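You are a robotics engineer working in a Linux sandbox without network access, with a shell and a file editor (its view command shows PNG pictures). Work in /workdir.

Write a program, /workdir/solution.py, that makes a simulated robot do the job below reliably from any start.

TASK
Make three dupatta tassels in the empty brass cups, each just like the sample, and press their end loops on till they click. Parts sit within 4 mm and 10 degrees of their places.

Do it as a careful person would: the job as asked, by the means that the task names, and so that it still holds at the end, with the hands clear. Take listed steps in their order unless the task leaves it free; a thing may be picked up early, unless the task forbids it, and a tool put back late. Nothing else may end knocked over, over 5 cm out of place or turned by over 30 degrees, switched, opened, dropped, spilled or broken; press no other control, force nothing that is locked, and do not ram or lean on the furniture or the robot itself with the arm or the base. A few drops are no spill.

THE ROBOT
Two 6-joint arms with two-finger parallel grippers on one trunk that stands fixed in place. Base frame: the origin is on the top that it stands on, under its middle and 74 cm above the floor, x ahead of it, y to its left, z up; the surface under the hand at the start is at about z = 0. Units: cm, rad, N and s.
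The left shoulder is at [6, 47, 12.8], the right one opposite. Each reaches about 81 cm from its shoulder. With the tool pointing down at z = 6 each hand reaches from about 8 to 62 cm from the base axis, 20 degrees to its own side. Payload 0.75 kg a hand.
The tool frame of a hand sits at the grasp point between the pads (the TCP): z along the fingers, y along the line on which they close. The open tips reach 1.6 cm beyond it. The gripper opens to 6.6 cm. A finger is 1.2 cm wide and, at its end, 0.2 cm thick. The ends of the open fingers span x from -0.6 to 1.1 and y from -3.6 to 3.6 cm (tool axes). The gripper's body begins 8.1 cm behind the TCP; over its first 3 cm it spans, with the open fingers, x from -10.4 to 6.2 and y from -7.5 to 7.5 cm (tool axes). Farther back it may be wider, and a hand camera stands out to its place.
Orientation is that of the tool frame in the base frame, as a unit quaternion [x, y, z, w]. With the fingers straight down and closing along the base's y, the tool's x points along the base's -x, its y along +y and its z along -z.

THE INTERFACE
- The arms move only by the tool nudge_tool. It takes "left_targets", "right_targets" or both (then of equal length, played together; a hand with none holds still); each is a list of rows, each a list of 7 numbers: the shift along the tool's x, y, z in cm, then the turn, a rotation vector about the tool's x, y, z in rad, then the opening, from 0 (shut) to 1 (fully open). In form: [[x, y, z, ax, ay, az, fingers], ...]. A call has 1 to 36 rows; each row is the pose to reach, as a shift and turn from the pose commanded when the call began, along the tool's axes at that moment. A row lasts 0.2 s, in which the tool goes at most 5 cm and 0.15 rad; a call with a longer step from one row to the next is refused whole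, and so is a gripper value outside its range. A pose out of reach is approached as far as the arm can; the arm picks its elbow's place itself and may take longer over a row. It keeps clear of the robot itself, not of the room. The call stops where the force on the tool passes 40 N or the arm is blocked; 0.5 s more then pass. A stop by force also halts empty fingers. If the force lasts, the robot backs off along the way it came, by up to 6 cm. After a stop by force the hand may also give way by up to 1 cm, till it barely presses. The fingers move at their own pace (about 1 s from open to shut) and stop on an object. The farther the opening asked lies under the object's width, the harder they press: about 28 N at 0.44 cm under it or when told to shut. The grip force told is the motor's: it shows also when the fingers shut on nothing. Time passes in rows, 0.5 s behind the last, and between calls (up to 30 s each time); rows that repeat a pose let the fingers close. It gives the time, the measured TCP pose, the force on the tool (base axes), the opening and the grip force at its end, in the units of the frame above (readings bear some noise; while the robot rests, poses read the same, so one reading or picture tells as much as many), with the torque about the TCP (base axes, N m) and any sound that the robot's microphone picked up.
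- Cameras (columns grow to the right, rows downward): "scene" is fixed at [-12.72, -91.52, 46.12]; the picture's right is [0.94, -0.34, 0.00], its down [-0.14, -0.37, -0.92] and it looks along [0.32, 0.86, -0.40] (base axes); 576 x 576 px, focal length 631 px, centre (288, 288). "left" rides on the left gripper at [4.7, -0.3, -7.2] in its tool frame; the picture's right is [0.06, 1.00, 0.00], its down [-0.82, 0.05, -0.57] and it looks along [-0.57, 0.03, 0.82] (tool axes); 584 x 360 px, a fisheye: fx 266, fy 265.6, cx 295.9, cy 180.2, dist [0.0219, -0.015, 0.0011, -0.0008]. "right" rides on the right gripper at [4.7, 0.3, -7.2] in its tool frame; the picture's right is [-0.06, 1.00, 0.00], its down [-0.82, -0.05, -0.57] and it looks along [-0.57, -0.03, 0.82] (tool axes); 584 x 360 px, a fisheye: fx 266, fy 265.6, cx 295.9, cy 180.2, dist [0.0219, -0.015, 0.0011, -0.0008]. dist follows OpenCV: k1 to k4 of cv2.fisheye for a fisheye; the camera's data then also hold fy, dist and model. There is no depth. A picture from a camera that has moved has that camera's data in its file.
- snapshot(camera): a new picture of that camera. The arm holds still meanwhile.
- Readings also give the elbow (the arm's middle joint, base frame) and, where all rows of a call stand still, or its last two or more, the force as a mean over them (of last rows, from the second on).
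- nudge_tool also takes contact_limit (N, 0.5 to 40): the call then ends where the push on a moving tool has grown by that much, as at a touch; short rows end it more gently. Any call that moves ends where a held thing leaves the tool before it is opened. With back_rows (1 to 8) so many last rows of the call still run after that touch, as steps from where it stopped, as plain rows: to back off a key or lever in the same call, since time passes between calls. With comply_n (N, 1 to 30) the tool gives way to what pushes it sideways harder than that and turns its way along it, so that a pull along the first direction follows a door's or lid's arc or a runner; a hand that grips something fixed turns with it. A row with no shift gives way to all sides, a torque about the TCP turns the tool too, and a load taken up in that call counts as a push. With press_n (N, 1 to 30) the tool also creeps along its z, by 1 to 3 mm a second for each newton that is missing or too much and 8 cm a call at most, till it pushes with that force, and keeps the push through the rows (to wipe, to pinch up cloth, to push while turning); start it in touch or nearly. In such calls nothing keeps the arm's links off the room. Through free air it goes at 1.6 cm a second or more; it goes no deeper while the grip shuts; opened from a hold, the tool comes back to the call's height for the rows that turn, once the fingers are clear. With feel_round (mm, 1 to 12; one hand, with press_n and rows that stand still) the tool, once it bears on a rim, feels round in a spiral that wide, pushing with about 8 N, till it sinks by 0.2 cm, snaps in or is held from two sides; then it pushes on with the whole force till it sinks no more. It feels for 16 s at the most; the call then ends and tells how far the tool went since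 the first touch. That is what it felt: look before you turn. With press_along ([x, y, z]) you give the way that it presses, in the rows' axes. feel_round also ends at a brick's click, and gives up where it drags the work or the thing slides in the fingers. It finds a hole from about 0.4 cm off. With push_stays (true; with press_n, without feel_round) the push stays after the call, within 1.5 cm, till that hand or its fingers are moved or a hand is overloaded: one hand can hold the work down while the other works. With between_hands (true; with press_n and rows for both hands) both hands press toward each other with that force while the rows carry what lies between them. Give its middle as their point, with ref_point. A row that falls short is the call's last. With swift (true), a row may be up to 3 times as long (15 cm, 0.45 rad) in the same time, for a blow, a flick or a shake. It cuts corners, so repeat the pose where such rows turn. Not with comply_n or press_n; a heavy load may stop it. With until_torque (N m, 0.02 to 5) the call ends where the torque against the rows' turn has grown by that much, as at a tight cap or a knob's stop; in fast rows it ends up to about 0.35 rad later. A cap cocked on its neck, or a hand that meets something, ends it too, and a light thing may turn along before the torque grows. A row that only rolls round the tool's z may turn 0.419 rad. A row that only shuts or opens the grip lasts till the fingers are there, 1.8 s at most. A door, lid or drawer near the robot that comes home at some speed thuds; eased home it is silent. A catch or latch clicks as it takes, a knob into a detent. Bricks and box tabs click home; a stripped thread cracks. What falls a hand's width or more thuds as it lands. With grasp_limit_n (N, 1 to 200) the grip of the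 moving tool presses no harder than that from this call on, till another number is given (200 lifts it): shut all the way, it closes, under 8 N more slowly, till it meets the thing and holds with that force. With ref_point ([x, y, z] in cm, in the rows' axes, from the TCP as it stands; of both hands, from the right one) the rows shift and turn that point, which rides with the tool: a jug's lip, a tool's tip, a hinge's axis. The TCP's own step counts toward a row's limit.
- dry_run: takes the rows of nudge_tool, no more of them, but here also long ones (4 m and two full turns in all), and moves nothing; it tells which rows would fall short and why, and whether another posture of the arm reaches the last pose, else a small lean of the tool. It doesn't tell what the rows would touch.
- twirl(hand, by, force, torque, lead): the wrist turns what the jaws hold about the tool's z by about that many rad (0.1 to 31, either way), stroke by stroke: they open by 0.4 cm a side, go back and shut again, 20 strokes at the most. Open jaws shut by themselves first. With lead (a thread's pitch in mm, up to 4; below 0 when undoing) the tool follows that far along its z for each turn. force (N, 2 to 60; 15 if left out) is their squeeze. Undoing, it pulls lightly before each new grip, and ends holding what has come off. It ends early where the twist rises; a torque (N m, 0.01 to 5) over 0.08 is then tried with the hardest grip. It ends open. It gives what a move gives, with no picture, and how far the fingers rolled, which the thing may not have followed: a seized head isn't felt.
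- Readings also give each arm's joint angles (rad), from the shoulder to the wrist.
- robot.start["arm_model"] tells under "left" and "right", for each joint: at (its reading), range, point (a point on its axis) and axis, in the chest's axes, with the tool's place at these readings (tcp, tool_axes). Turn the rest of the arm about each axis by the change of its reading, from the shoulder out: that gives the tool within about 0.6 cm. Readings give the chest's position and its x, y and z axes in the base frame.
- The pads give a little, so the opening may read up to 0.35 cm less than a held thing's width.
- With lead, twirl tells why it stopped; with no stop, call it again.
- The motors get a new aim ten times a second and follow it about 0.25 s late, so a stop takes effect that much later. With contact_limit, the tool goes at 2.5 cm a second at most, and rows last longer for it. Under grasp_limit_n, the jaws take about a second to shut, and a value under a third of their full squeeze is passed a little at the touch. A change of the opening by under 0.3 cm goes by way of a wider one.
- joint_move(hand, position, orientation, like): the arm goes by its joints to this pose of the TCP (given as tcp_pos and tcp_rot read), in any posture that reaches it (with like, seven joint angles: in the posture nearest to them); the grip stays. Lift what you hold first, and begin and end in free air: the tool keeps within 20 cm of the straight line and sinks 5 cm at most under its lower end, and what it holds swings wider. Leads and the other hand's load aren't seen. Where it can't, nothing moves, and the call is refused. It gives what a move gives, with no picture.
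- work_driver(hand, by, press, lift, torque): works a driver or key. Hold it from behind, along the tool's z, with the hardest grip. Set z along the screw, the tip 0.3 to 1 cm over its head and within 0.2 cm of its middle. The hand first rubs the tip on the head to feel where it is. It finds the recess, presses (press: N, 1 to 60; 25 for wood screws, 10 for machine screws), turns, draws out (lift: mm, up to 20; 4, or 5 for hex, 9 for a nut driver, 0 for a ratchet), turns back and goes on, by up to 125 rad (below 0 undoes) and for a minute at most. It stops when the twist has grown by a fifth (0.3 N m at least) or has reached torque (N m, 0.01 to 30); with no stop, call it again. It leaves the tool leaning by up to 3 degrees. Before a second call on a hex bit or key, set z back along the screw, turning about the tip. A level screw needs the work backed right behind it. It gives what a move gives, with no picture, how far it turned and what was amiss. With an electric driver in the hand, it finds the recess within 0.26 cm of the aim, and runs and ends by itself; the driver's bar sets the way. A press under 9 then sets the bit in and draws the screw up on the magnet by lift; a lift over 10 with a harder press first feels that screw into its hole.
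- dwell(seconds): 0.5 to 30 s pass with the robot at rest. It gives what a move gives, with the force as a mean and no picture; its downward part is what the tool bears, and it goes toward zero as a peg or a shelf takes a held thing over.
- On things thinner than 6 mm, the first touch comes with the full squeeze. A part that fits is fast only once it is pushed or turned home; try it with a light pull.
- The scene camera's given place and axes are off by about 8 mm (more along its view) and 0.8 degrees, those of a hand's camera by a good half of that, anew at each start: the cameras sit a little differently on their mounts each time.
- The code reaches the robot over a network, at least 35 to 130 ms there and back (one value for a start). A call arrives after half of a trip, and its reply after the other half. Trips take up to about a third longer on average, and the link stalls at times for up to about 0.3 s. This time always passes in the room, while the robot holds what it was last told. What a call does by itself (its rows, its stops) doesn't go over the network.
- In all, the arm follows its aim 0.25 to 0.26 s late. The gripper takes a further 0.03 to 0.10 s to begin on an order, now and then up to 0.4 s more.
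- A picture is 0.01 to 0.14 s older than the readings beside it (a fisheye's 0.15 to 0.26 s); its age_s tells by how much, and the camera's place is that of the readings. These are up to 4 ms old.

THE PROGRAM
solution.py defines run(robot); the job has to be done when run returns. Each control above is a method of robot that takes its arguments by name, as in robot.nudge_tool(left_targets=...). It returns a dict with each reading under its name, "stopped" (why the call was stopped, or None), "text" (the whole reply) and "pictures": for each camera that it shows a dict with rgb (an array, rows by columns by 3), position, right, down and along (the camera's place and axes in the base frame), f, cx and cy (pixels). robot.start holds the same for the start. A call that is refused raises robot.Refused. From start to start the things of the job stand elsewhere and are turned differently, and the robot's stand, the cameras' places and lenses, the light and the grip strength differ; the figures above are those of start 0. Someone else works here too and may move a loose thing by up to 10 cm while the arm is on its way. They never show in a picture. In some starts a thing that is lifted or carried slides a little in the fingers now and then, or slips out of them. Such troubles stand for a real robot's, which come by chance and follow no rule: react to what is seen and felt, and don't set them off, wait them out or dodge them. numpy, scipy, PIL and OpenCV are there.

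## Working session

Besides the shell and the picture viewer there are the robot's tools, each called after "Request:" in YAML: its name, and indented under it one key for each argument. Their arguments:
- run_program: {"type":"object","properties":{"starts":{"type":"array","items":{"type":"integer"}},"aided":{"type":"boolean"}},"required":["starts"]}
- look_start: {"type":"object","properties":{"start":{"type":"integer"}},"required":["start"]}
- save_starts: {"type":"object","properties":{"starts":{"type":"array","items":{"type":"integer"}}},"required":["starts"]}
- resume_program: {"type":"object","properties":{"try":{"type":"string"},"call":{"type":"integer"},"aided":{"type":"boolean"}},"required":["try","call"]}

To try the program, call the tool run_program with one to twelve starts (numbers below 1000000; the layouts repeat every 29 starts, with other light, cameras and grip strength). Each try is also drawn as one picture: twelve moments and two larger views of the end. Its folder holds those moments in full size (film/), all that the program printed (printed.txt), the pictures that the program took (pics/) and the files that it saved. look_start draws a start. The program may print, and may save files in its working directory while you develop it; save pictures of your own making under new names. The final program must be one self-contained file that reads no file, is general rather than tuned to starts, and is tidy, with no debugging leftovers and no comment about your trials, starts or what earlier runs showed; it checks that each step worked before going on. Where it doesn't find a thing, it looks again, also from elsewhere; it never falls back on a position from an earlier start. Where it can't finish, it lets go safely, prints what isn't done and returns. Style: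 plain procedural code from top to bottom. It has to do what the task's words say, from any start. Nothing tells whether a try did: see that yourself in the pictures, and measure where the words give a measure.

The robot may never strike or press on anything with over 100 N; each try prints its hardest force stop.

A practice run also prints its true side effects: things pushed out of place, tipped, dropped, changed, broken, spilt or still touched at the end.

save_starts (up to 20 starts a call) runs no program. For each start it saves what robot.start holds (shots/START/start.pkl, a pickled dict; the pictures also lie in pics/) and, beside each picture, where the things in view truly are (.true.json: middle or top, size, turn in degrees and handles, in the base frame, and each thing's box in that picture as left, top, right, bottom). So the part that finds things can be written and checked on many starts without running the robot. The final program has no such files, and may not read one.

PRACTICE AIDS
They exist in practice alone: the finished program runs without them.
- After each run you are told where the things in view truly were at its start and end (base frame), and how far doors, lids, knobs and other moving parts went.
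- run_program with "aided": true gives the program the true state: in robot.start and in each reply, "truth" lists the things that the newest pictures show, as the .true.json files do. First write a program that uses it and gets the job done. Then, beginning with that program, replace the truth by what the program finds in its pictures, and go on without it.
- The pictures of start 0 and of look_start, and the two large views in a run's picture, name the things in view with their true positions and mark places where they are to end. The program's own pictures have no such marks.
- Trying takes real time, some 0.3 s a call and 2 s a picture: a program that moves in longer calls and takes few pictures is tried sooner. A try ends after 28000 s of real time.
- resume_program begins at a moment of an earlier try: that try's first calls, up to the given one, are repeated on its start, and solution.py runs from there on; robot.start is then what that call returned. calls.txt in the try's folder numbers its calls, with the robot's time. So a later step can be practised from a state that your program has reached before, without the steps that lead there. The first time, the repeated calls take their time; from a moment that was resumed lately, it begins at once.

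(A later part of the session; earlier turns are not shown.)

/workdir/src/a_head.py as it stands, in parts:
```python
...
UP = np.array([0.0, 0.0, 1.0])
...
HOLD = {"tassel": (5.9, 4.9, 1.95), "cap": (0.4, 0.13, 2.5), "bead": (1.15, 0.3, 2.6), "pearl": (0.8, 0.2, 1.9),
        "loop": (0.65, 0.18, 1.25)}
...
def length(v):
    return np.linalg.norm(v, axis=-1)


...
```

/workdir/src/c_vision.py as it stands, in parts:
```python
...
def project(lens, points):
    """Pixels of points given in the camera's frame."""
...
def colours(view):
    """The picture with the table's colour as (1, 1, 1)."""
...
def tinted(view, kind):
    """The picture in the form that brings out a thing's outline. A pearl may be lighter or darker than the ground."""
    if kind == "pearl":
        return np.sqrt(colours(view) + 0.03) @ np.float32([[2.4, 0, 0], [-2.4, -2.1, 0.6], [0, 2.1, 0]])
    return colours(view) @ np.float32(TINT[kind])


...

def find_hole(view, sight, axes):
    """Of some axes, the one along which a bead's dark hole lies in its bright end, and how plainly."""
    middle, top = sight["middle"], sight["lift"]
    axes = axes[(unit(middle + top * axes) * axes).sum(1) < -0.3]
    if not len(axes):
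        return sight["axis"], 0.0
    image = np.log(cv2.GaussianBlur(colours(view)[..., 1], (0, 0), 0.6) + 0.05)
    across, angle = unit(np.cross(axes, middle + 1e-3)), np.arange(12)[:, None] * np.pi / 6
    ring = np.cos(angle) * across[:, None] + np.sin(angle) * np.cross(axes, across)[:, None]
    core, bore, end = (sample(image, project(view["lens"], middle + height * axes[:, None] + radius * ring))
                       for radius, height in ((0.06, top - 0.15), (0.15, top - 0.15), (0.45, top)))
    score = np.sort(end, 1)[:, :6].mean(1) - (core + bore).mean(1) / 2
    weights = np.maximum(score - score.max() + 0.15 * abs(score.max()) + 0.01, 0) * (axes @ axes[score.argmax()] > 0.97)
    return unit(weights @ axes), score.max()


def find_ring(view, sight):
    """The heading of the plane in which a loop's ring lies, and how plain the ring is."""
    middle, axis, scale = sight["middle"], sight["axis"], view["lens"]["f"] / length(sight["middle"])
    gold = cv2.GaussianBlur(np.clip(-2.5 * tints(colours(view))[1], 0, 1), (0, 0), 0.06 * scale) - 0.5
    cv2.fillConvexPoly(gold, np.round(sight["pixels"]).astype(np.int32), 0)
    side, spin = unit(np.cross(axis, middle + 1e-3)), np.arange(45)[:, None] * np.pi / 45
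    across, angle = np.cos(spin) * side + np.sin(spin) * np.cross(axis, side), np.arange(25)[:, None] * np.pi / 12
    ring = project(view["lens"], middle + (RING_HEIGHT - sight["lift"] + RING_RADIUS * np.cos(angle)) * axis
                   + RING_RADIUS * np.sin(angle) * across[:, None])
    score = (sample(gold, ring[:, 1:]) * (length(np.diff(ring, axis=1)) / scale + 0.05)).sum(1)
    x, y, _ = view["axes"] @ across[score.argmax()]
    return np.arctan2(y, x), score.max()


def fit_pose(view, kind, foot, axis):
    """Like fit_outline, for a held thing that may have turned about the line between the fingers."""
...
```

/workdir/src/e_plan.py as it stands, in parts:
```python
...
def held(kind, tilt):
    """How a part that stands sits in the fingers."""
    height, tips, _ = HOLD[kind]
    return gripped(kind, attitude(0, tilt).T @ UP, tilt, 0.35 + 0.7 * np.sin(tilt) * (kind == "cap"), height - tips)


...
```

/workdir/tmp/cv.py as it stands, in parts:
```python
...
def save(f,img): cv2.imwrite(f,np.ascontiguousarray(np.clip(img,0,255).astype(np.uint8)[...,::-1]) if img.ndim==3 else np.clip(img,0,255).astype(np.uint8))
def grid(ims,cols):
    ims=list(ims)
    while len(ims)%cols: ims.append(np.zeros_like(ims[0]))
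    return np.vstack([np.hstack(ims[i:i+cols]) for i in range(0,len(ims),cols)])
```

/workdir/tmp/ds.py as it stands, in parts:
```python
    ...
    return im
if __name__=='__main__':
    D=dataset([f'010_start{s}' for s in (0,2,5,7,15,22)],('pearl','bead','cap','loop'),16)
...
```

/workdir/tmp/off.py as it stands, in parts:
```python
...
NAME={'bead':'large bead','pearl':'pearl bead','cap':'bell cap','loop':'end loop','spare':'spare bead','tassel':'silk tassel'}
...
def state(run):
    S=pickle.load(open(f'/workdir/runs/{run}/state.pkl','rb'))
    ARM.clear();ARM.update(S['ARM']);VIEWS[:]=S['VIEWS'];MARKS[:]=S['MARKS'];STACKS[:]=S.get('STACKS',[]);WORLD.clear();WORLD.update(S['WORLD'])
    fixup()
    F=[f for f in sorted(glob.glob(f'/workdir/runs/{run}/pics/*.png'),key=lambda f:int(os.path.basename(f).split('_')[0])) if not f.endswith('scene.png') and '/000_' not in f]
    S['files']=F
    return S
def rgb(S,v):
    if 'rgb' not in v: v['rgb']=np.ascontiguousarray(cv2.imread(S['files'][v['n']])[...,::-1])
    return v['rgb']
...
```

View /workdir/tmp/a.png

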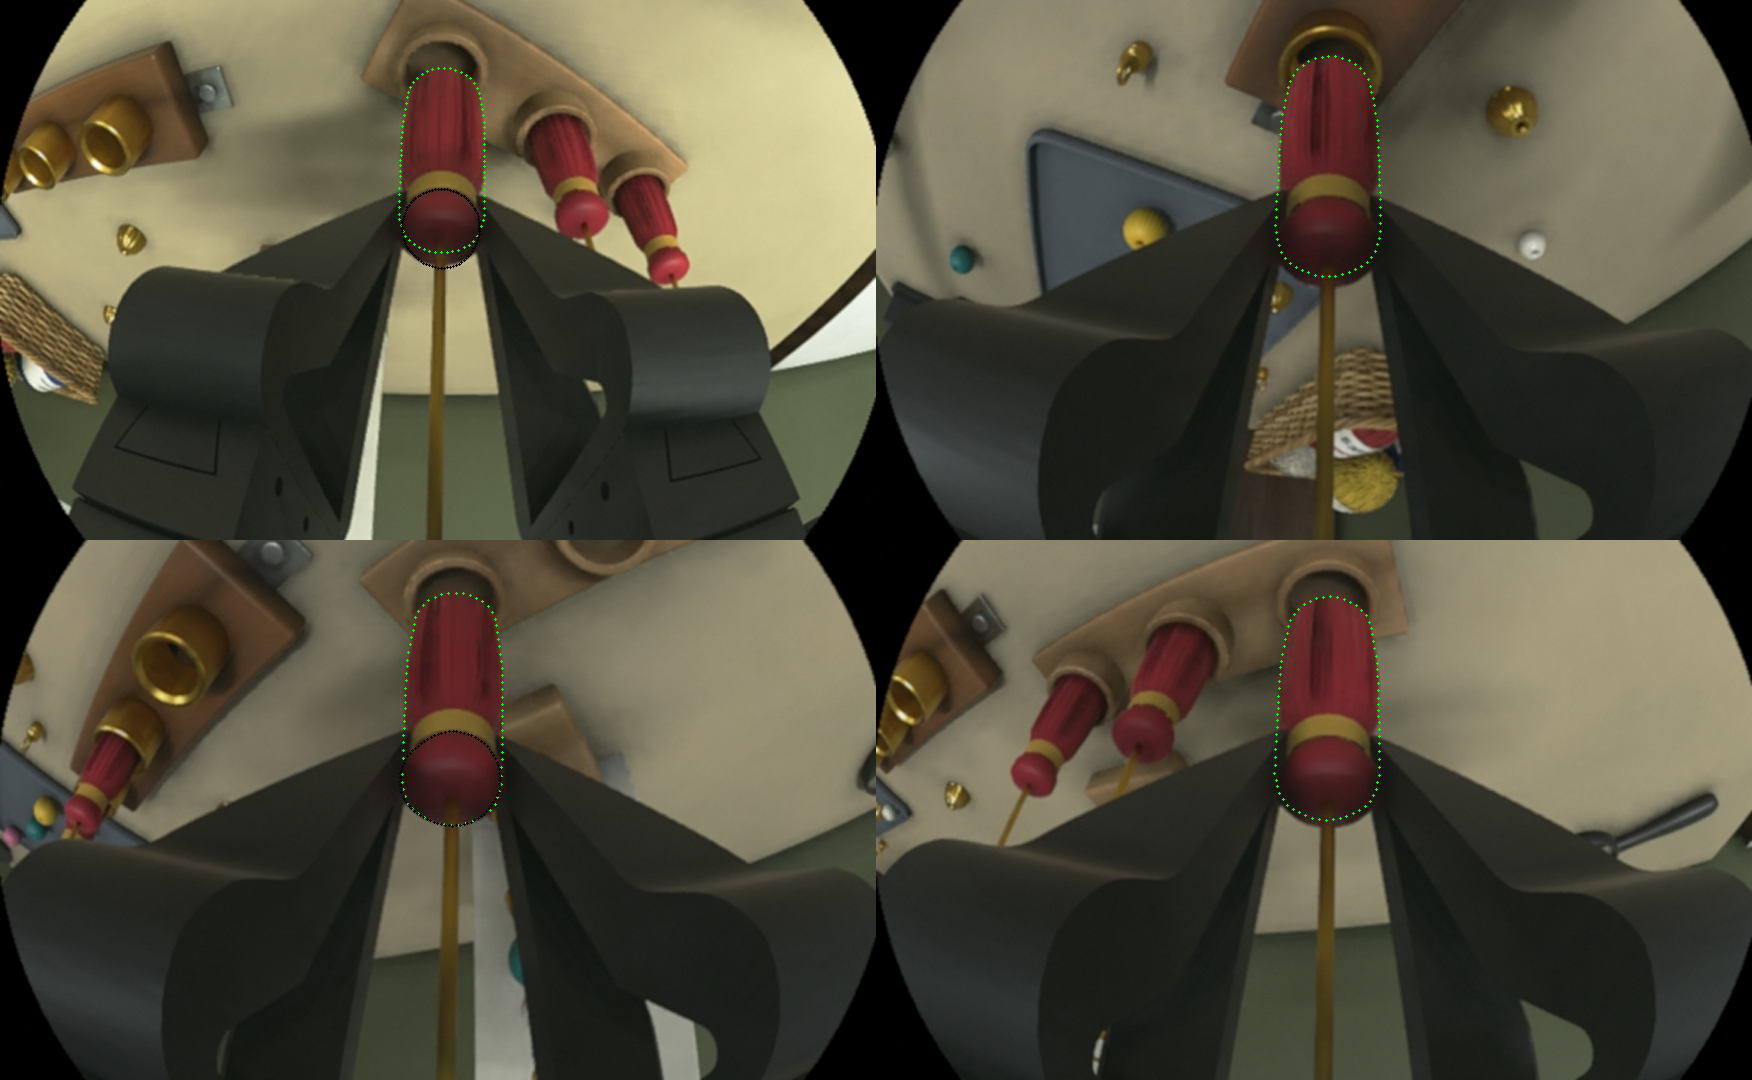

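```bash
cd /workdir; grep -v '   sink\|   centre\|^travel\|   sight' runs/020_start13/out.txt | grep -A62 -m1 'TURNED pearl' | cut -c1-200; echo; grep -v '   sink\|   centre\|^travel\|   sight' runs/020_start8/out.txt | grep -B8 -A12 -m1 'TURNED bead' | cut -c1-200
```

```text
TURNED pearl 6 | T-e [-0.59  0.19  0.2 ] tilt 0 call 415 pic 103
MISSED pearl [-0.03 -0.03 -1.  ] | T-e [-0.59  0.19  0.2 ] tilt 0 call 415 pic 103
  located [-0.08 -0.15  0.  ] | T-e [-0.38  0.29 -0.45] tilt 0
  load [-0.01  0.01 -0.  ] turned 1 match 0.94 width 1.76 | T-e [-0.53  0.18  0.26] tilt 0
  refit 0.9 0.9 14.999999999999996
  load [ 0.   -0.01  0.  ] turned 4 match 0.87 width 1.76 | T-e [-0.54  0.13  0.18] tilt 6
  located [-0.04 -0.02  0.  ] | T-e [-0.47  0.12  0.05] tilt 0
  tip [ 0.04 -0.05 12.9 ] guess [-0.04 -0.02  8.2 ] 1.0 | T-tip [-0.55  0.15] tilt 0
  hover [ 0.02 -0.02 -0.17] | T-e [-0.51  0.14  0.21] tilt 6
  entered [-0.04 -0.03 -1.12] | T-e [-0.57  0.14  0.22] tilt 6
  load [-0.04  0.   -0.02] turned 10 match 0.94 width 1.76 | T-e [-0.58  0.11  0.19] tilt 6
TURNED pearl 10 | T-e [-0.58  0.11  0.19] tilt 6 call 433 pic 107
MISSED pearl [ 0.    0.13 -1.09] | T-e [-0.58  0.11  0.19] tilt 6 call 433 pic 107
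  located [-0.06 -0.26  0.  ] | T-e [-0.41  0.38 -0.49] tilt 0
  load [0.01 0.04 0.01] turned 4 match 0.9 width 1.76 | T-e [-0.5  0.1  0.2] tilt 6
  load [-0.01 -0.02 -0.  ] turned 7 match 0.9 width 1.76 | T-e [-0.48  0.1   0.16] tilt 5
TURNED pearl 7 | T-e [-0.48  0.1   0.16] tilt 5 call 439 pic 110
  load [0.01 0.02 0.  ] turned 5 match 0.86 width 1.76 | T-e [-0.52  0.08  0.23] tilt 3
  located [-0.01 -0.06  0.  ] | T-e [-0.49  0.16  0.05] tilt 0
  tip [ 0.04 -0.13 12.9 ] guess [-0.01 -0.06  8.2 ] 1.0 | T-tip [-0.55  0.23] tilt 0
  hover [-0.06 -0.01  0.16] | T-e [-0.45  0.05  0.19] tilt 3
  entered [ 0.09 -0.05 -1.05] | T-e [-0.5   0.08  0.15] tilt 2
  load [-0.01 -0.04 -0.01] turned 7 match 0.94 width 1.76 | T-e [-0.54  0.08  0.14] tilt 2
TURNED pearl 7 | T-e [-0.54  0.08  0.14] tilt 2 call 455 pic 112
MISSED pearl [ 0.06 -0.13 -1.04] | T-e [-0.54  0.08  0.14] tilt 2 call 455 pic 112
  located [-0.06 -0.22  0.  ] | T-e [-0.43  0.38 -0.47] tilt 0
  load [0.   0.04 0.  ] turned 4 match 0.96 width 1.76 | T-e [-0.53  0.11  0.11] tilt 3
  load [0. 0. 0.] turned 7 match 0.88 width 1.76 | T-e [-0.5   0.15  0.21] tilt 4
TURNED pearl 7 | T-e [-0.5   0.15  0.21] tilt 4 call 461 pic 115
  load [-0.    0.01 -0.  ] turned 4 match 0.86 width 1.76 | T-e [-0.5   0.1   0.21] tilt 2
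  located [-0.03 -0.03  0.  ] | T-e [-0.48  0.13  0.05] tilt 0
  tip [ 0.03 -0.11 12.9 ] guess [-0.03 -0.03  8.2 ] 1.0 | T-tip [-0.53  0.21] tilt 0
  hover [-0.02 -0.04  0.09] | T-e [-0.48  0.1   0.16] tilt 3
  entered [-0.04 -0.06 -1.  ] | T-e [-0.46  0.11  0.19] tilt 2
  load [-0.01 -0.05 -0.  ] turned 7 match 0.86 width 1.76 | T-e [-0.51  0.12  0.19] tilt 2
TURNED pearl 7 | T-e [-0.51  0.12  0.19] tilt 2 call 473 pic 117
MISSED pearl [ 0.16  0.18 -0.98] | T-e [-0.51  0.12  0.19] tilt 2 call 473 pic 117
  located [-0.12 -0.22  0.  ] | T-e [-0.46  0.36 -0.44] tilt 0
  load [0.01 0.06 0.01] turned 5 match 0.84 width 1.76 | T-e [-0.48  0.09  0.16] tilt 3
  load [-0.   -0.01 -0.  ] turned 6 match 0.88 width 1.76 | T-e [-0.46  0.16  0.15] tilt 4
TURNED pearl 6 | T-e [-0.46  0.16  0.15] tilt 4 call 479 pic 120
  load [0.   0.01 0.  ] turned 0 match 0.85 width 1.76 | T-e [-0.53  0.1   0.16] tilt 3
  located [-0.06 -0.04  0.  ] | T-e [-0.54  0.14  0.05] tilt 0
  tip [ 0.02 -0.1  12.9 ] guess [-0.06 -0.04  8.2 ] 1.0 | T-tip [-0.62  0.21] tilt 0
  hover [-0.04 -0.02 -0.11] | T-e [-0.47  0.11  0.16] tilt 3
  entered [ 0.09  0.04 -0.23] | T-e [-0.5   0.16  0.23] tilt 3
MISSED pearl [-0.1  -0.31 -0.23] | T-e [-0.5   0.16  0.23] tilt 3 call 491 pic 122
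  located [-0.1 -0.2  0. ] | T-e [-0.44  0.34 -0.4 ] tilt 0
  load [ 0.   -0.02  0.  ] turned 1 match 0.9 width 1.76 | T-e [-0.52  0.1   0.17] tilt 3
  load [-0.01  0.02 -0.01] turned 2 match 0.84 width 1.76 | T-e [-0.54  0.07  0.17] tilt 3
  located [-0.06 -0.04  0.  ] | T-e [-0.54  0.15  0.05] tilt 0
  tip [ 0.03 -0.13 12.9 ] guess [-0.06 -0.04  8.2 ] 1.0 | T-tip [-0.63  0.23] tilt 0
  hover [ 0.05 -0.03 -0.02] | T-e [-0.45  0.12  0.16] tilt 3
  entered [-0.06 -0.04 -0.18] | T-e [-0.43  0.13  0.18] tilt 3
MISSED pearl [ 0.13  0.32 -0.18] | T-e [-0.43  0.13  0.18] tilt 3 call 506 pic 126
  located [-0.06 -0.14  0.  ] | T-e [-0.49  0.29 -0.4 ] tilt 0
  load [ 0.01 -0.01  0.01] turned 1 match 0.9 width 1.76 | T-e [-0.54  0.14  0.22] tilt 3
  load [-0.01  0.01 -0.  ] turned 0 match 0.9 width 1.76 | T-e [-0.45  0.09  0.16] tilt 3
  located [-0.07 -0.05  0.  ] | T-e [-0.53  0.15  0.05] tilt 0
  tip [ 0.02 -0.09 12.9 ] guess [-0.07 -0.05  8.2 ] 1.0 | T-tip [-0.63  0.19] tilt 0
  hover [-0.02 -0.02  0.02] | T-e [-0.52  0.08  0.23] tilt 3
  entered [ 0.04 -0.07 -0.97] | T-e [-0.47  0.12  0.16] tilt 3
  load [-0.01 -0.06 -0.01] turned 6 match 0.9 width 1.76 | T-e [-0.53  0.13  0.16] tilt 3

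  located [ 0.01 -0.01 -0.  ] | T-e [-0.    0.04  0.05] tilt 0
RELAY bead [ 19.35 -44.41  -0.  ] to [42.  0.  0.] right -24 room 0.3 call 315 pic 80
  located [0.03 0.01 0.  ] | T-e [-0.07  0.1   0.05] tilt 0
  located [ 0.03 -0.02  0.  ] | T-e [-0.11  0.12  0.05] tilt 0
  located [-0.01  0.02  0.  ] | T-e [-0.1   0.1   0.05] tilt 0
  gripped 2.45 32.8 off [-0.01  0.09  0.05] moved [ 0.01  0.   -0.02]
  grasp | T-e [-0.13  0.09  0.08] tilt 0
  load [0.04 0.01 0.02] turned 11 match 0.86 width 2.45 | T-e [-0.04  0.03  0.08] tilt 0
TURNED bead 11 | T-e [-0.04  0.03  0.08] tilt 0 call 326 pic 84
  refit 0.9 6.4 0.0
  load [ 0.   -0.02  0.  ] turned 12 match 1.0 width 2.45 | T-e [ 0.02 -0.03  0.03] tilt 11
TURNED bead 12 | T-e [ 0.02 -0.03  0.03] tilt 11 call 328 pic 85
  refit -9 -9 57.45057823173673
TROUBLE the bead has turned too far in the fingers 428.1 call 328 pic 85
Setback: the bead has turned too far in the fingers
ASIDE bead [15.   -6.    1.15] right lean 0 fingers [-0.04 -0.31 -0.95] call 330 pic 85
  load [-0.03  0.   -0.01] turned 0 match 0.88 width 2.45 | T-e [ 0.01  0.03 -0.04] tilt 6
  down [0.03 0.01 0.02] | T-e [-0.03  0.09  0.03] tilt 4
  hole 0.99 [-0.01 -0.01  1.  ]
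EXAMINED bead [15.   -6.    1.15] (array([15.08, -5.86,  1.15]), array([0., 0., 1.])) {'name': 'large bead', 'centre': [15.1, -5.8, 1.2], 'size': [2.6, 2.7, 2.3], 'yaw': -48.0, 'tilt': 0, 'foot_top_z'
MOVE bead [15.08 -5.86  0.  ] to [27.51 -2.02  1.8 ] right 18 rooms 2.2 4.3 headings [77.56 64.45] 456.5 call 345 pic 87
```

```bash
cd /workdir; for k in tassel cap bead pearl loop; do echo $k; cat runs/020_*/out.txt | awk -v k=$k '/^MOVE|^RELAY|^STAND UP/{kind=($1=="STAND")?$3:$2} /^  load/{if(kind==k){for(i=1;i<=NF;i++){if($i=="turned")t=$(i+1); if($i=="tilt")tt=$(i+1)}; if(t>=4||tt>=4) printf "%s/%s ",t,tt; n++}} END{print "\n n=",n}'; done
```

```text
tassel
4/1 1/5 4/0 0/4 4/1 6/2 4/6 3/5 4/1 48/0 4/49 3/94 0/7 4/0 3/4 2/4 5/3 4/3 4/0 4/4 4/3 49/0 1/50 4/95 1/6 48/1 50/50 19/91 7/16 5/1 0/5 4/1 3/4 
 n= 89
cap
6/0 6/0 3/4 7/4 5/0 4/0 6/0 5/0 8/0 5/0 6/1 4/125 2/92 3/127 2/38 2/4 3/4 5/0 7/1 4/0 5/0 12/0 1/12 1/12 
 n= 120
bead
13/0 0/12 4/0 0/4 12/1 3/13 9/9 4/3 4/3 11/0 12/11 0/6 
 n= 120
pearl
4/1 5/0 6/0 4/6 10/6 4/6 7/5 5/3 7/2 4/3 7/4 4/2 7/2 5/3 6/4 6/3 4/3 4/0 4/0 4/1 4/0 7/0 6/6 3/7 4/0 4/0 8/6 0/4 1/4 4/2 5/2 6/0 5/6 2/5 
 n= 134
loop
8/0 8/0 8/0 8/0 4/0 4/1 4/0 8/1 8/1 4/0 4/0 4/0 4/0 4/0 8/0 12/0 12/1 12/0 24/26 4/1 4/0 4/0 4/0 4/0 4/0 4/0 8/1 12/0 12/1 8/1 8/0 8/1 39/43 8/8 4/0 4/0 8/1 4/0 4/0 4/0 4/1 4/0 4/1 4/1 4/1 4/0 4/0 4/0 4/0 4/1 0/9 36/35 4/0 8/1 8/0 4/0 4/1 4/0 4/0 4/0 8/0 4/1 4/2 4/1 4/0 4/0 4/0 4/0 4/0 4/0 8/0 4/1 8/1 4/0 4/0 8/0 8/0 16/0 
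 n= 127
```

```bash
cd /workdir/tmp; cat > r2.py <<'E'
from off import *
out=[]
for run,n,kind in (('020_start11',89,'bead'),('020_start8',83,'bead'),('020_start23',110,'bead'),('020_start13',102,'pearl'),('020_start20',104,'pearl'),('020_start8',60,'cap')):
    S=state(run);v=S['ALL'][n];rgb(S,v);h=v['hand']
    q=v['tool'];r=S['CALLS'][v['call']-1][2]
    t=min([t for t in r['truth'] if t['name']==NAME[kind]],key=lambda t:length(np.array(t['centre'])-v['tcp']))
    tilt=np.arctan2(q[2,0],-q[2,2]);L=held(kind,tilt)
    L2=held(kind,-tilt)
    if (q@L2['axis'])[2]>(q@L['axis'])[2]: L=L2
    foot=v['tcp']+q@L['foot'];axis=q@L['axis']
    s=fit_pose(v,kind,foot,axis)
    ax=v['axes']@s['axis'];print(run,n,t['tilt'],round(np.degrees(np.arccos(axis[2]))),round(np.degrees(np.arccos(ax[2]))),s['match'],np.round(q.T@(ax-axis),2))
    c=project(v['lens'],s['middle']);K=5;x0,y0=(c-55).astype(int)
    im=cv2.resize(v['rgb'][y0:y0+110,x0:x0+110],None,fx=K,fy=K,interpolation=cv2.INTER_CUBIC)
    for p in s['pixels']: cv2.circle(im,tuple(np.round((p-[x0,y0]+.5)*K-.5).astype(int)),1,(255,0,255),-1)
    for a,col in((s['axis'],(255,0,0)),(UP@v['axes'],(0,255,0))):
        p=project(v['lens'],s['middle']+s['lift']*a);cv2.circle(im,tuple(np.round((p-[x0,y0]+.5)*K-.5).astype(int)),3,col,-1)
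    out.append(im)
save('/workdir/tmp/a.png',grid(out,3))
E
rm -f a.png; python3 r2.py
```

```text
020_start11 89 0 0 13 0.9821428571428571 [-0.07  0.2  -0.01]
020_start8 83 0 0 11 0.8571428571428571 [-0.07  0.18 -0.01]
020_start23 110 1 0 12 0.9285714285714286 [-0.2  -0.05 -0.06]
020_start13 102 0 0 6 0.9607843137254902 [-0.1   0.04  0.01]
020_start20 104 0 1 7 0.9464285714285714 [-0.1  -0.01  0.06]
020_start8 60 0 0 12 0.9508196721311475 [ 0.19 -0.04 -0.04]
```

View /workdir/tmp/a.png

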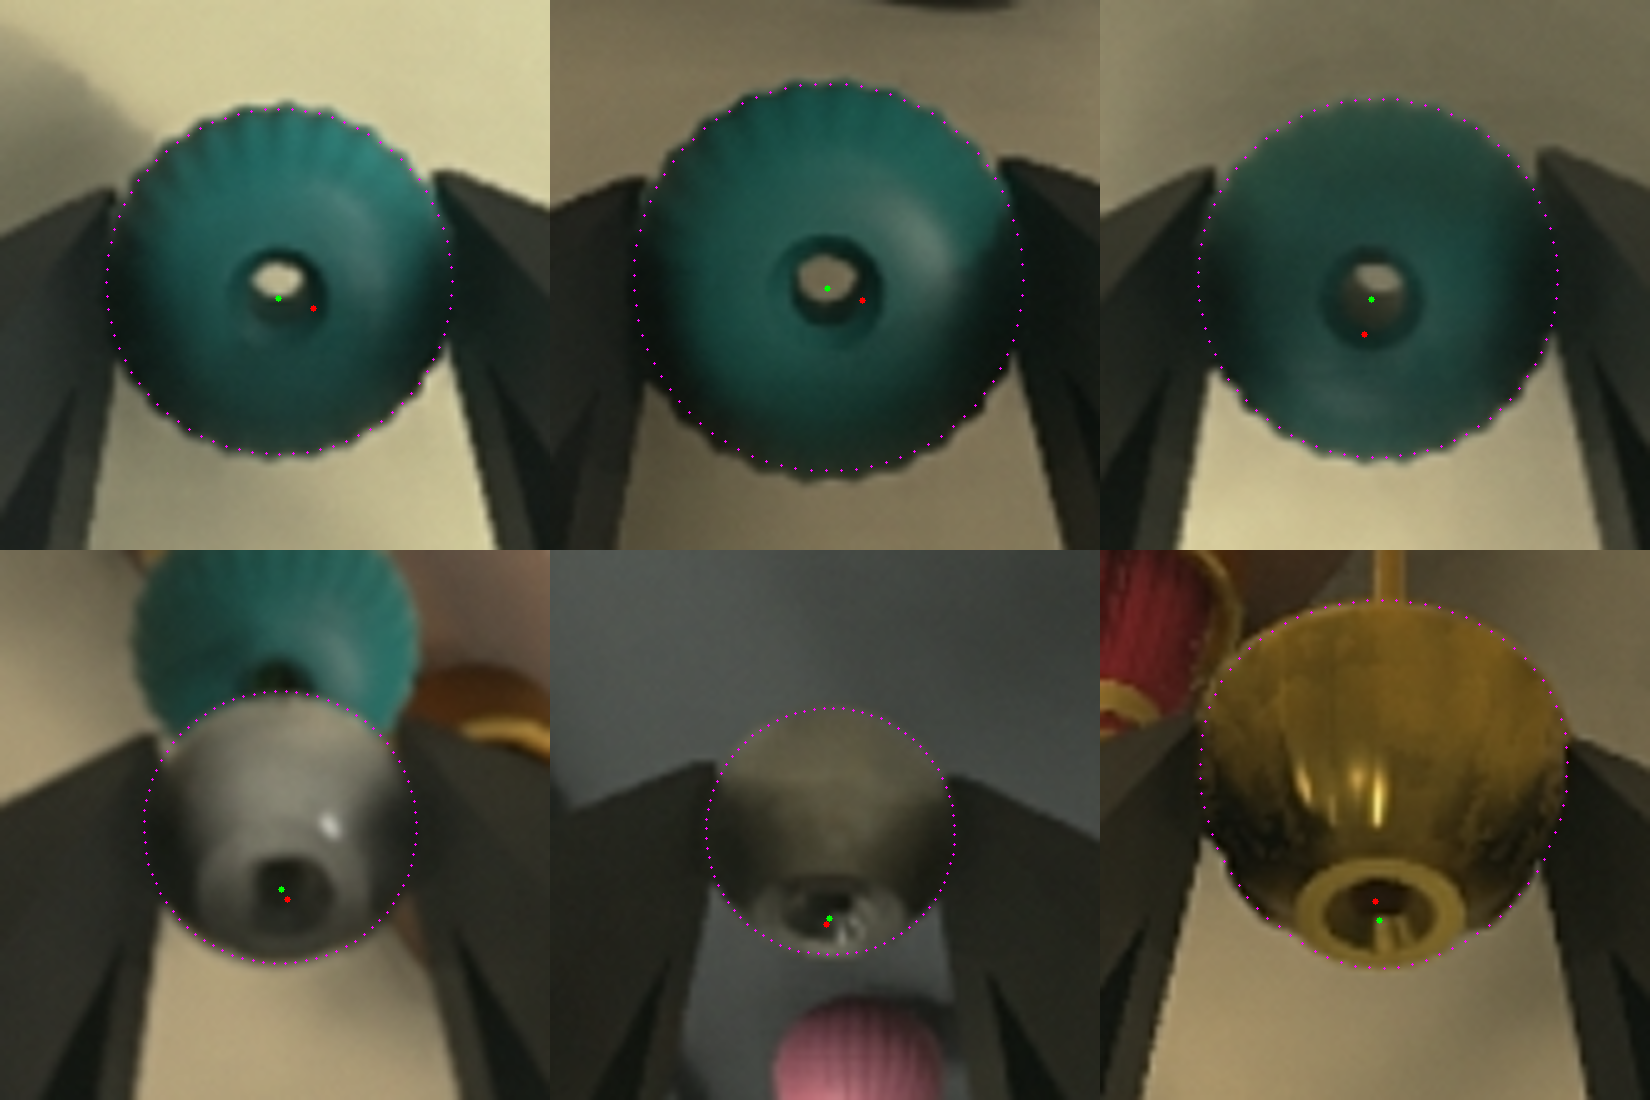

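```bash
cd /workdir/tmp; cat > r3.py <<'E'
from off import *
import off
def held_views(batch,kind):
    for d in sorted(glob.glob(f'/workdir/runs/{batch}_*')):
        run=os.path.basename(d)
        try: S=state(run)
        except Exception: continue
        for v in S['ALL'][23:]:
            r=S['CALLS'][v['call']-1][2]
            T=[t for t in r.get('truth',[]) if t['name']==NAME[kind]]
            if not T or abs(v['width']-HOLD[kind][2])>.35: continue
            t=min(T,key=lambda t:length(np.array(t['centre'])-v['tcp']))
            if length(np.array(t['centre'])-v['tcp'])>2.6: continue
            q=v['tool'];tilt=np.arctan2(q[2,0],-q[2,2]);L=max((held(kind,tilt),held(kind,-tilt)),key=lambda L:(q@L['axis'])[2])
            rgb(S,v)
            yield run,v,t,v['tcp']+q@L['foot'],q@L['axis']
if __name__=='__main__':
    import inspect as ins
    src=open('/workdir/src/c_vision.py').read()
    a=src.index('def find_hole');b=src.index('def find_ring')
    old=src[a:b]
    variants={'old':old}
    for k in (2,3,5):
        variants[k]=old.replace('colours(view)[..., 1], (0, 0)',f'np.clip(tinted(view,"bead")*{k},0,colours(view)[..., 1]), (0, 0)')
    R={k:[] for k in variants}
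    for run,v,t,foot,axis in held_views('020','bead'):
        for k,s in variants.items():
            exec(s)
            sight=fit_pose(v,'bead',foot,axis)
            R[k].append((np.degrees(np.arccos(min((v['axes']@sight['axis'])[2],1))),t['tilt'],np.degrees(np.arccos(axis[2]))))
    for k,r in R.items():
        r=np.array(r);e=abs(r[:,0]-r[:,1]);print(k,len(r),np.round(np.percentile(e,[50,90,97]),1),np.round(np.sort(e)[-8:],1))
E
python3 r3.py
```

```text
old 124 [0.9 2.4 6.1] [ 3.1  3.6  4.1  4.2 10.2 11.  11.2 12.7]
2 124 [0.9 2.4 6.1] [ 3.1  3.6  4.1  4.2 10.2 11.  11.2 12.7]
3 124 [0.9 2.4 6.1] [ 3.1  3.6  4.1  4.2 10.2 11.  11.2 12.7]
5 124 [0.9 2.4 6.1] [ 3.1  3.6  4.1  4.2 10.2 11.  11.2 12.7]
```

```bash
cd /workdir/tmp; sed -i 's/exec(s)$/exec(s,off.__dict__)/' r3.py; python3 r3.py
```

```text
old 124 [0.9 2.4 6.1] [ 3.1  3.6  4.1  4.2 10.2 11.  11.2 12.7]
2 124 [1.1 2.2 3.6] [2.8 2.8 3.4 3.6 3.7 4.1 6.4 7.4]
3 124 [0.9 2.3 3.2] [2.8 2.8 3.  3.1 3.6 4.2 6.7 7.7]
5 124 [0.9 2.3 3.2] [2.8 2.9 3.  3.1 3.6 4.2 6.8 8.1]
```

```bash
cd /workdir; for a in "17 cap" "19 pearl" "8 pearl" "11 bead"; do set -- $a; echo "=== $a"; grep -v '^travel\|   sight' runs/020_start$1/out.txt | grep -B12 -A1 "^MISSED $2" | cut -c1-150 | head -40; done
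```

```text
=== 17 cap
  load [-0.06 -0.01 -0.11] turned 0 match 0.83 width 2.5 | T-e [0.02 0.63 0.02] tilt 0
  load [-0.  0. -0.] turned 2 match 0.79 width 2.5 | T-e [-0.    0.43  0.05] tilt 0
  located [-0.05  0.18  0.  ] | T-e [-0.08  0.26 -0.05] tilt 0
  tip [-0.01 -0.02 12.9 ] guess [ 0.07  0.12 -0.  ] 1.0 | T-tip [0.01 0.41] tilt 0
   sink [0.   0.03 0.4 ] 0.02
   sink [-0.06  0.01 -0.03] 0
  hover [-0.06  0.01 -0.03] | T-e [-0.05  0.47 -0.02] tilt 0
   sink [-0.    0.01  1.23] 0.05
   sink [ 0.08 -0.06  0.97] 0.03
   sink [-0.02 -0.06  0.95] 0.26
   sink [-0.   -0.03  0.99] 0.5
  entered [-0.   -0.03 -0.01] | T-e [-0.01  0.5   0.01] tilt 0
MISSED cap [-0.   -0.03 -0.01] | T-e [-0.01  0.5   0.01] tilt 0 call 193 pic 54
  located [-0.1  -0.15 -0.  ] | T-e [ 0.02  0.41 -0.5 ] tilt 0
--
  load [ 0. -0.  0.] turned 1 match 0.79 width 2.5 | T-e [-0.07  0.43 -0.07] tilt 0
  located [-0.04  0.2   0.  ] | T-e [-0.09  0.24 -0.05] tilt 0
  tip [ 0.  -0.  12.9] guess [ 0.08  0.14 -0.  ] 1.0 | T-tip [-0.01  0.38] tilt 0
   sink [ 0.   -0.05  0.67] 0.33
   sink [-0.04  0.05  0.31] 0.21
   sink [0.05 0.02 0.02] 0.17
  hover [0.05 0.02 0.02] | T-e [-0.06  0.47  0.03] tilt 0
   sink [ 0.01 -0.04  1.01] 0
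   sink [-0.02  0.04  0.91] 0.16
   sink [ 0.04 -0.01  0.83] 0.29
   sink [ 0.03 -0.02  0.85] 0.5
  entered [ 0.03 -0.02 -0.15] | T-e [-0.04  0.51 -0.05] tilt 0
MISSED cap [ 0.03 -0.02 -0.15] | T-e [-0.04  0.51 -0.05] tilt 0 call 208 pic 58
  located [-0.11 -0.17 -0.  ] | T-e [ 0.02  0.41 -0.5 ] tilt 0
=== 19 pearl
  load [-0.03  0.   -0.01] turned 0 match 0.92 width 1.78 | T-e [ 0.03  0.37 -0.1 ] tilt 0
  located [ 0.04 -0.1   0.  ] | T-e [0.03 0.21 0.05] tilt 0
  tip [ 0.04 -0.23 12.9 ] guess [ 0.04 -0.1   8.2 ] 1.0 | T-tip [0.03 0.33] tilt 0
   sink [0.08 0.02 0.29] 0.21
   sink [-0.01  0.02 -0.1 ] 0.07
  hover [-0.01  0.02 -0.1 ] | T-e [ 0.03  0.29 -0.15] tilt 0
   sink [-0.01 -0.05  1.03] 0
   sink [0.07 0.03 1.03] 0.25
   sink [ 0.04 -0.01  0.98] 0.41
   sink [-0.04  0.01  0.81] 0.4
   sink [ 0.06 -0.01  0.77] 0.53
  entered [ 0.06 -0.01 -0.23] | T-e [ 0.07  0.32 -0.17] tilt 0
MISSED pearl [ 0.06 -0.01 -0.23] | T-e [ 0.07  0.32 -0.17] tilt 0 call 477 pic 119
  located [-0.19 -0.43  0.  ] | T-e [ 0.21  0.64 -0.4 ] tilt 0
--
  located [-0.   -0.12  0.  ] | T-e [0.07 0.23 0.05] tilt 0
  tip [ 0.02 -0.22 12.9 ] guess [-0.   -0.12  8.2 ] 1.0 | T-tip [0.05 0.32] tilt 0
   sink [-0.08  0.04  0.37] 0.34
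   sink [-0.05  0.06  0.27] 0.47
   centre [ 0.1  -0.01  0.2 ]
   centre [ 0.01 -0.03 -0.06]
  hover [ 0.01 -0.03 -0.06] | T-e [ 0.05  0.35 -0.09] tilt 0
   sink [-0.06 -0.03  1.22] 0.08
   sink [-0.    0.03  0.92] 0.02
   sink [0.   0.01 0.91] 0.25
   sink [-0.07  0.11  0.97] 0.52
  entered [-0.07  0.11 -0.03] | T-e [ 0.15  0.33 -0.08] tilt 0
MISSED pearl [-0.07  0.11 -0.03] | T-e [ 0.15  0.33 -0.08] tilt 0 call 493 pic 123
  located [-0.17 -0.42  0.  ] | T-e [ 0.24  0.65 -0.4 ] tilt 0
=== 8 pearl
  load [-0.03 -0.01 -0.01] turned 2 match 0.98 width 1.81 | T-e [-0.07  0.01  0.04] tilt 0
  load [0. 0. 0.] turned 1 match 0.98 width 1.81 | T-e [-0.03  0.08 -0.  ] tilt 0
  located [0.01 0.   0.  ] | T-e [-0.    0.02  0.05] tilt 0
  tip [ 0.01  0.05 12.9 ] guess [0.01 0.   8.2 ] 1.0 | T-tip [-0.01 -0.03] tilt 0
   sink [0.01 0.03 0.25] 0.25
   sink [-0.02 -0.01  0.02] 0.22
  hover [-0.02 -0.01  0.02] | T-e [ 0.01  0.13 -0.08] tilt 1
   sink [0.   0.01 1.16] 0
   sink [-0.01  0.02  1.12] 0.21
   sink [-0.03 -0.03  1.  ] 0.3
   sink [-0.01  0.01  0.97] 0.46
  entered [-0.01  0.01 -0.03] | T-e [ 0.01  0.11 -0.07] tilt 0
MISSED pearl [-0.01  0.01 -0.03] | T-e [ 0.01  0.11 -0.07] tilt 0 call 428 pic 107
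  located [-0.1  -0.24  0.  ] | T-e [ 0.1   0.26 -0.4 ] tilt 0
=== 11 bead
  grasp | T-e [ 0.15 -0.03  0.13] tilt 1
  load [-0.06 -0.   -0.07] turned 3 match 0.88 width 2.47 | T-e [ 0.14  0.05 -0.04] tilt 1
  load [ 0.01 -0.    0.  ] turned 2 match 0.98 width 2.47 | T-e [-0.19 -0.02  0.06] tilt 1
  located [-0.1  -0.09  0.  ] | T-e [-0.19 -0.02 -0.  ] tilt 0
  tip [-0.1  -0.16 12.9 ] guess [-0.1  -0.09  6.6 ] 1.0 | T-tip [-0.19  0.05] tilt 0
   sink [ 0.06 -0.01  0.05] 0
  hover [ 0.06 -0.01  0.05] | T-e [-0.15 -0.01  0.05] tilt 1
   sink [-0.05 -0.01  1.4 ] 0.15
   sink [ 0.03 -0.03  1.11] 0.08
   sink [ 0.03 -0.08  1.13] 0.34
   sink [0.07 0.01 1.19] 0.58
  entered [0.07 0.01 0.19] | T-e [-0.16 -0.02 -0.04] tilt 1
MISSED bead [0.07 0.01 0.19] | T-e [-0.16 -0.02 -0.04] tilt 1 call 298 pic 81
  located [-0.14 -0.27  0.  ] | T-e [-0.05  0.25 -0.45] tilt 0
```

```bash
cd /workdir; for a in "15 loop" "17 loop" "20 loop"; do set -- $a; echo "=== $a"; grep -v '^travel\|   sight' runs/020_start$1/out.txt | grep -B22 -A12 "^MISSED $2" | cut -c1-170 | head -40; done
```

```text
=== 15 loop
  grasp | T-e [-0.25  1.    0.11] tilt 0
  load [-0.01 -0.01 -0.01] turned 12 match 1.0 width 1.2 | T-e [-0.25  0.98  0.05] tilt 0
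  load [0.01 0.01 0.  ] turned 12 match 1.0 width 1.2 | T-e [-0.67  0.8  -0.01] tilt 1
  located [-0.05 -0.07  0.  ] | T-e [-0.59  0.87  0.05] tilt 0
  tip [-0.13 -0.08 12.9 ] guess [-0.05 -0.07  8.2 ] 1.0 | T-tip [-0.52  0.98] tilt 0
   sink [ 0.01 -0.02  0.47] 0.3
   sink [0.07 0.05 0.48] 0.55
   centre [-0.06 -0.1  -0.01]
   centre [0.04 0.02 0.07]
  hover [0.04 0.02 0.07] | T-e [-0.63  0.75  0.07] tilt 1
   sink [-0.16 -0.14  0.38] 0
   sink [-0.03  0.    0.34] 0.21
   sink [-0.09  0.03  0.32] 0.4
   sink [-0.05  0.06  0.32] 0.57
  entered [-0.05  0.06 -0.13] | T-e [-0.65  0.82  0.03] tilt 0
  load [-0.  0. -0.] turned 12 match 1.0 width 1.2 | T-e [-0.64  0.82  0.03] tilt 0
  located [0.08 0.12 0.  ] | T-e [-0.57  0.85 -0.05] tilt 1
  pin moved [0.11 0.16 0.  ]
  press 0 [-0.03  0.06  0.52] [-2.1, -3.7, 5.3] 1.2  | T-e [-0.66  0.72  0.03] tilt 0
  press 3 [-0.03 -0.03  0.49] [2.1, 5.3, 13.0] 1.2  | T-e [-0.66  0.71  0.06] tilt 0
  press 6 [ 0.1  -0.25  0.39] [5.4, 7.5, 16.8] 1.2  | T-e [-0.68  0.72  0.06] tilt 5
  press 9 [ 0.08 -0.56  0.08] [1.9, 2.6, 15.8] 1.2  | T-e [-0.66  0.5   0.17] tilt 26
MISSED loop [ 0.09 -0.66 -0.77] | T-e [-0.78  0.49  0.17] tilt 26 call 476 pic 118
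  load [-0.07 -0.01 -0.16] turned 24 match 1.0 width 1.19 | T-e [-0.64  0.78 -0.03] tilt 26
TURNED loop 24 | T-e [-0.64  0.78 -0.03] tilt 26 call 480 pic 120
  refit -9 -9 -72.89410818577917
TROUBLE the loop has turned too far in the fingers 674.3 call 480 pic 120
Setback: the loop has turned too far in the fingers
ASIDE loop [15.   -9.    0.65] right lean 0 fingers [ 0.    0.03 -1.  ] call 482 pic 120
  load [0. 0. 0.] turned 0 match 0.97 width 1.19 | T-e [-0.43  0.4   0.12] tilt 3
   sink [ 0.03 -0.03  0.37] 0
   sink [ 0.03 -0.01  0.12] 0.05
   sink [ 0.02 -0.02  0.05] 0.09
  down [ 0.02 -0.02  0.05] | T-e [-0.42  0.42  0.05] tilt 4
  rest 0.91 3
=== 17 loop
  grasp | T-e [0.35 0.34 0.1 ] tilt 0
  load [-0.07 -0.04 -0.01] turned 8 match 0.9 width 1.17 | T-e [0.31 0.21 0.07] tilt 1
  load [0.06 0.01 0.07] turned 8 match 1.0 width 1.17 | T-e [-0.18  0.31  0.17] tilt 0
  tip [-0.08 -0.05 12.9 ] guess None 1.0 | T-tip [0.04 0.54] tilt 0
   sink [-0.07 -0.11  0.44] 0.12
   sink [0.06 0.11 0.48] 0.44
   sink [ 0.08 -0.17 -0.23] 0
   centre [-0.19  0.02 -0.29]
   centre [ 0.11 -0.02 -0.15]
   centre [-0.03  0.05 -0.2 ]
   centre [-0.06  0.03 -0.25]
  hover [-0.06  0.03 -0.25] | T-e [-0.25  0.29  0.1 ] tilt 0
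   sink [ 0.05 -0.06  0.67] 0.27
   sink [ 0.05 -0.09  0.47] 0.26
   sink [0.03 0.06 0.28] 0.27
   sink [-0.01  0.07  0.27] 0.46
  entered [-0.01  0.07 -0.18] | T-e [-0.18  0.25  0.08] tilt 1
  load [-0.01  0.   -0.  ] turned 8 match 1.0 width 1.17 | T-e [-0.18  0.25  0.07] tilt 1
  press 0 [-0.05 -0.11  0.45] [-3.4, -10.4, 1.9] 1.17  | T-e [-0.24  0.32  0.1 ] tilt 0
  press 3 [-0.24 -0.15  0.31] [-1.2, -5.4, 6.6] 1.17  | T-e [-0.27  0.26  0.14] tilt 10
  press 6 [-0.33 -0.21  0.03] [2.2, 4.8, 13.4] 1.17  | T-e [-0.38  0.12  0.22] tilt 27
  press 9 [-0.8  -0.71 -2.52] [1.9, 2.2, 4.5] 1.18  | T-e [-0.36 -0.05  0.18] tilt 43
MISSED loop [-0.81 -0.76 -3.21] | T-e [-0.35 -0.    0.22] tilt 43 call 543 pic 133
  load [-0.42  0.    0.18] turned 39 match 0.8 width 1.18 | T-e [-0.47  0.03  0.22] tilt 43
TURNED loop 39 | T-e [-0.47  0.03  0.22] tilt 43 call 546 pic 134
  refit -9 -9 -52.22921352368353
TROUBLE the loop has turned too far in the fingers 747.8 call 546 pic 134
Setback: the loop has turned too far in the fingers
ASIDE loop [15.   -9.    0.66] right lean 1 fingers [-0.02 -0.1  -1.  ] call 548 pic 134
  load [ 0.03 -0.    0.02] turned 8 match 0.92 width 1.18 | T-e [0.03 0.07 0.61] tilt 8
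   sink [ 0.02 -0.05  0.34] 0
   sink [ 0.    0.02 -0.05] 0
  down [ 0.    0.02 -0.05] | T-e [-0.    0.09  0.54] tilt 8
  rest 0.88 3
EXAMINED loop [15.   -9.    0.65] (array([14.99, -9.09,  0.65]), array([0., 0., 1.])) {'name': 'end loop', 'centre': [15.0, -8.8, 1.3], 'size': [1.4, 1.3, 2.6], 'yaw': -5
=== 20 loop
  located [ 0.01  0.14 -0.  ] | T-e [-0.34 -0.42  0.  ] tilt 0
  gripped 1.23 21.6 off [-0.11  0.07  0.11] moved [-0.03 -0.   -0.02]
  grasp | T-e [-0.31 -0.4   0.02] tilt 0
  load [ 0.03 -0.03  0.01] turned 0 match 1.0 width 1.23 | T-e [-0.37 -0.39  0.11] tilt 0
  load [0.02 0.   0.01] turned 0 match 1.0 width 1.23 | T-e [-0.35 -0.27  0.05] tilt 0
  tip [-0.05 -0.13 12.9 ] guess None 1.0 | T-tip [-0.21 -0.06] tilt 0
   sink [ 0.08 -0.    0.63] 0.23
   sink [-0.03 -0.06  0.26] 0.11
   sink [ 0.1   0.09 -0.25] 0
   centre [ 0.13 -0.04 -0.28]
   centre [-0.22  0.08 -0.29]
   centre [-0.03 -0.02 -0.26]
  hover [-0.03 -0.02 -0.26] | T-e [-0.31 -0.3   0.01] tilt 1
   sink [ 0.09 -0.11  0.47] 0.09
   sink [ 0.03 -0.    0.4 ] 0.25
   sink [0.03 0.16 0.35] 0.4
   sink [0.08 0.03 0.24] 0.45
  entered [ 0.08  0.03 -0.21] | T-e [-0.41 -0.35  0.01] tilt 9
  load [-0.02  0.   -0.01] turned 0 match 0.96 width 1.23 | T-e [-0.41 -0.36 -0.01] tilt 9
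  press 0 [0.05 0.09 0.36] [3.4, 8.9, 9.8] 1.18  | T-e [-0.37 -0.5   0.09] tilt 17
  press 3 [-0.19 -0.07  0.02] [0.4, 1.1, 7.7] 1.18  | T-e [-0.45 -0.56  0.03] tilt 35
  press 6 [-0.43 -0.23 -0.61] [-0.4, 0.0, 8.6] 1.18  | T-e [-0.53 -0.61  0.06] tilt 35
MISSED loop [-0.41 -0.25 -1.23] | T-e [-0.55 -0.59  0.13] tilt 35 call 503 pic 122
  load [-0.24 -0.01  0.07] turned 36 match 0.96 width 1.18 | T-e [-0.48 -0.39  0.07] tilt 35
TURNED loop 36 | T-e [-0.48 -0.39  0.07] tilt 35 call 506 pic 123
  refit -9 -9 -56.656959799533965
TROUBLE the loop has turned too far in the fingers 665.5 call 506 pic 123
Setback: the loop has turned too far in the fingers
ASIDE loop [15.   -3.    0.65] right lean 0 fingers [ 0.02  0.1  -1.  ] call 508 pic 123
  load [-0.01  0.   -0.01] turned 0 match 0.87 width 1.18 | T-e [-0.28 -0.4   0.28] tilt 1
   sink [0.02 0.04 0.25] 0
   sink [0.02 0.04 0.  ] 0.0
  down [0.02 0.04 0.  ] | T-e [-0.22 -0.34  0.3 ] tilt 1
  rest 0.84 3
EXAMINED loop [15.   -3.    0.65] (array([14.97, -3.23,  0.65]), array([0., 0., 1.])) {'name': 'end loop', 'centre': [14.8, -3.3, 1.3], 'size': [1.4, 1.3, 2.6], 'yaw': -5
```

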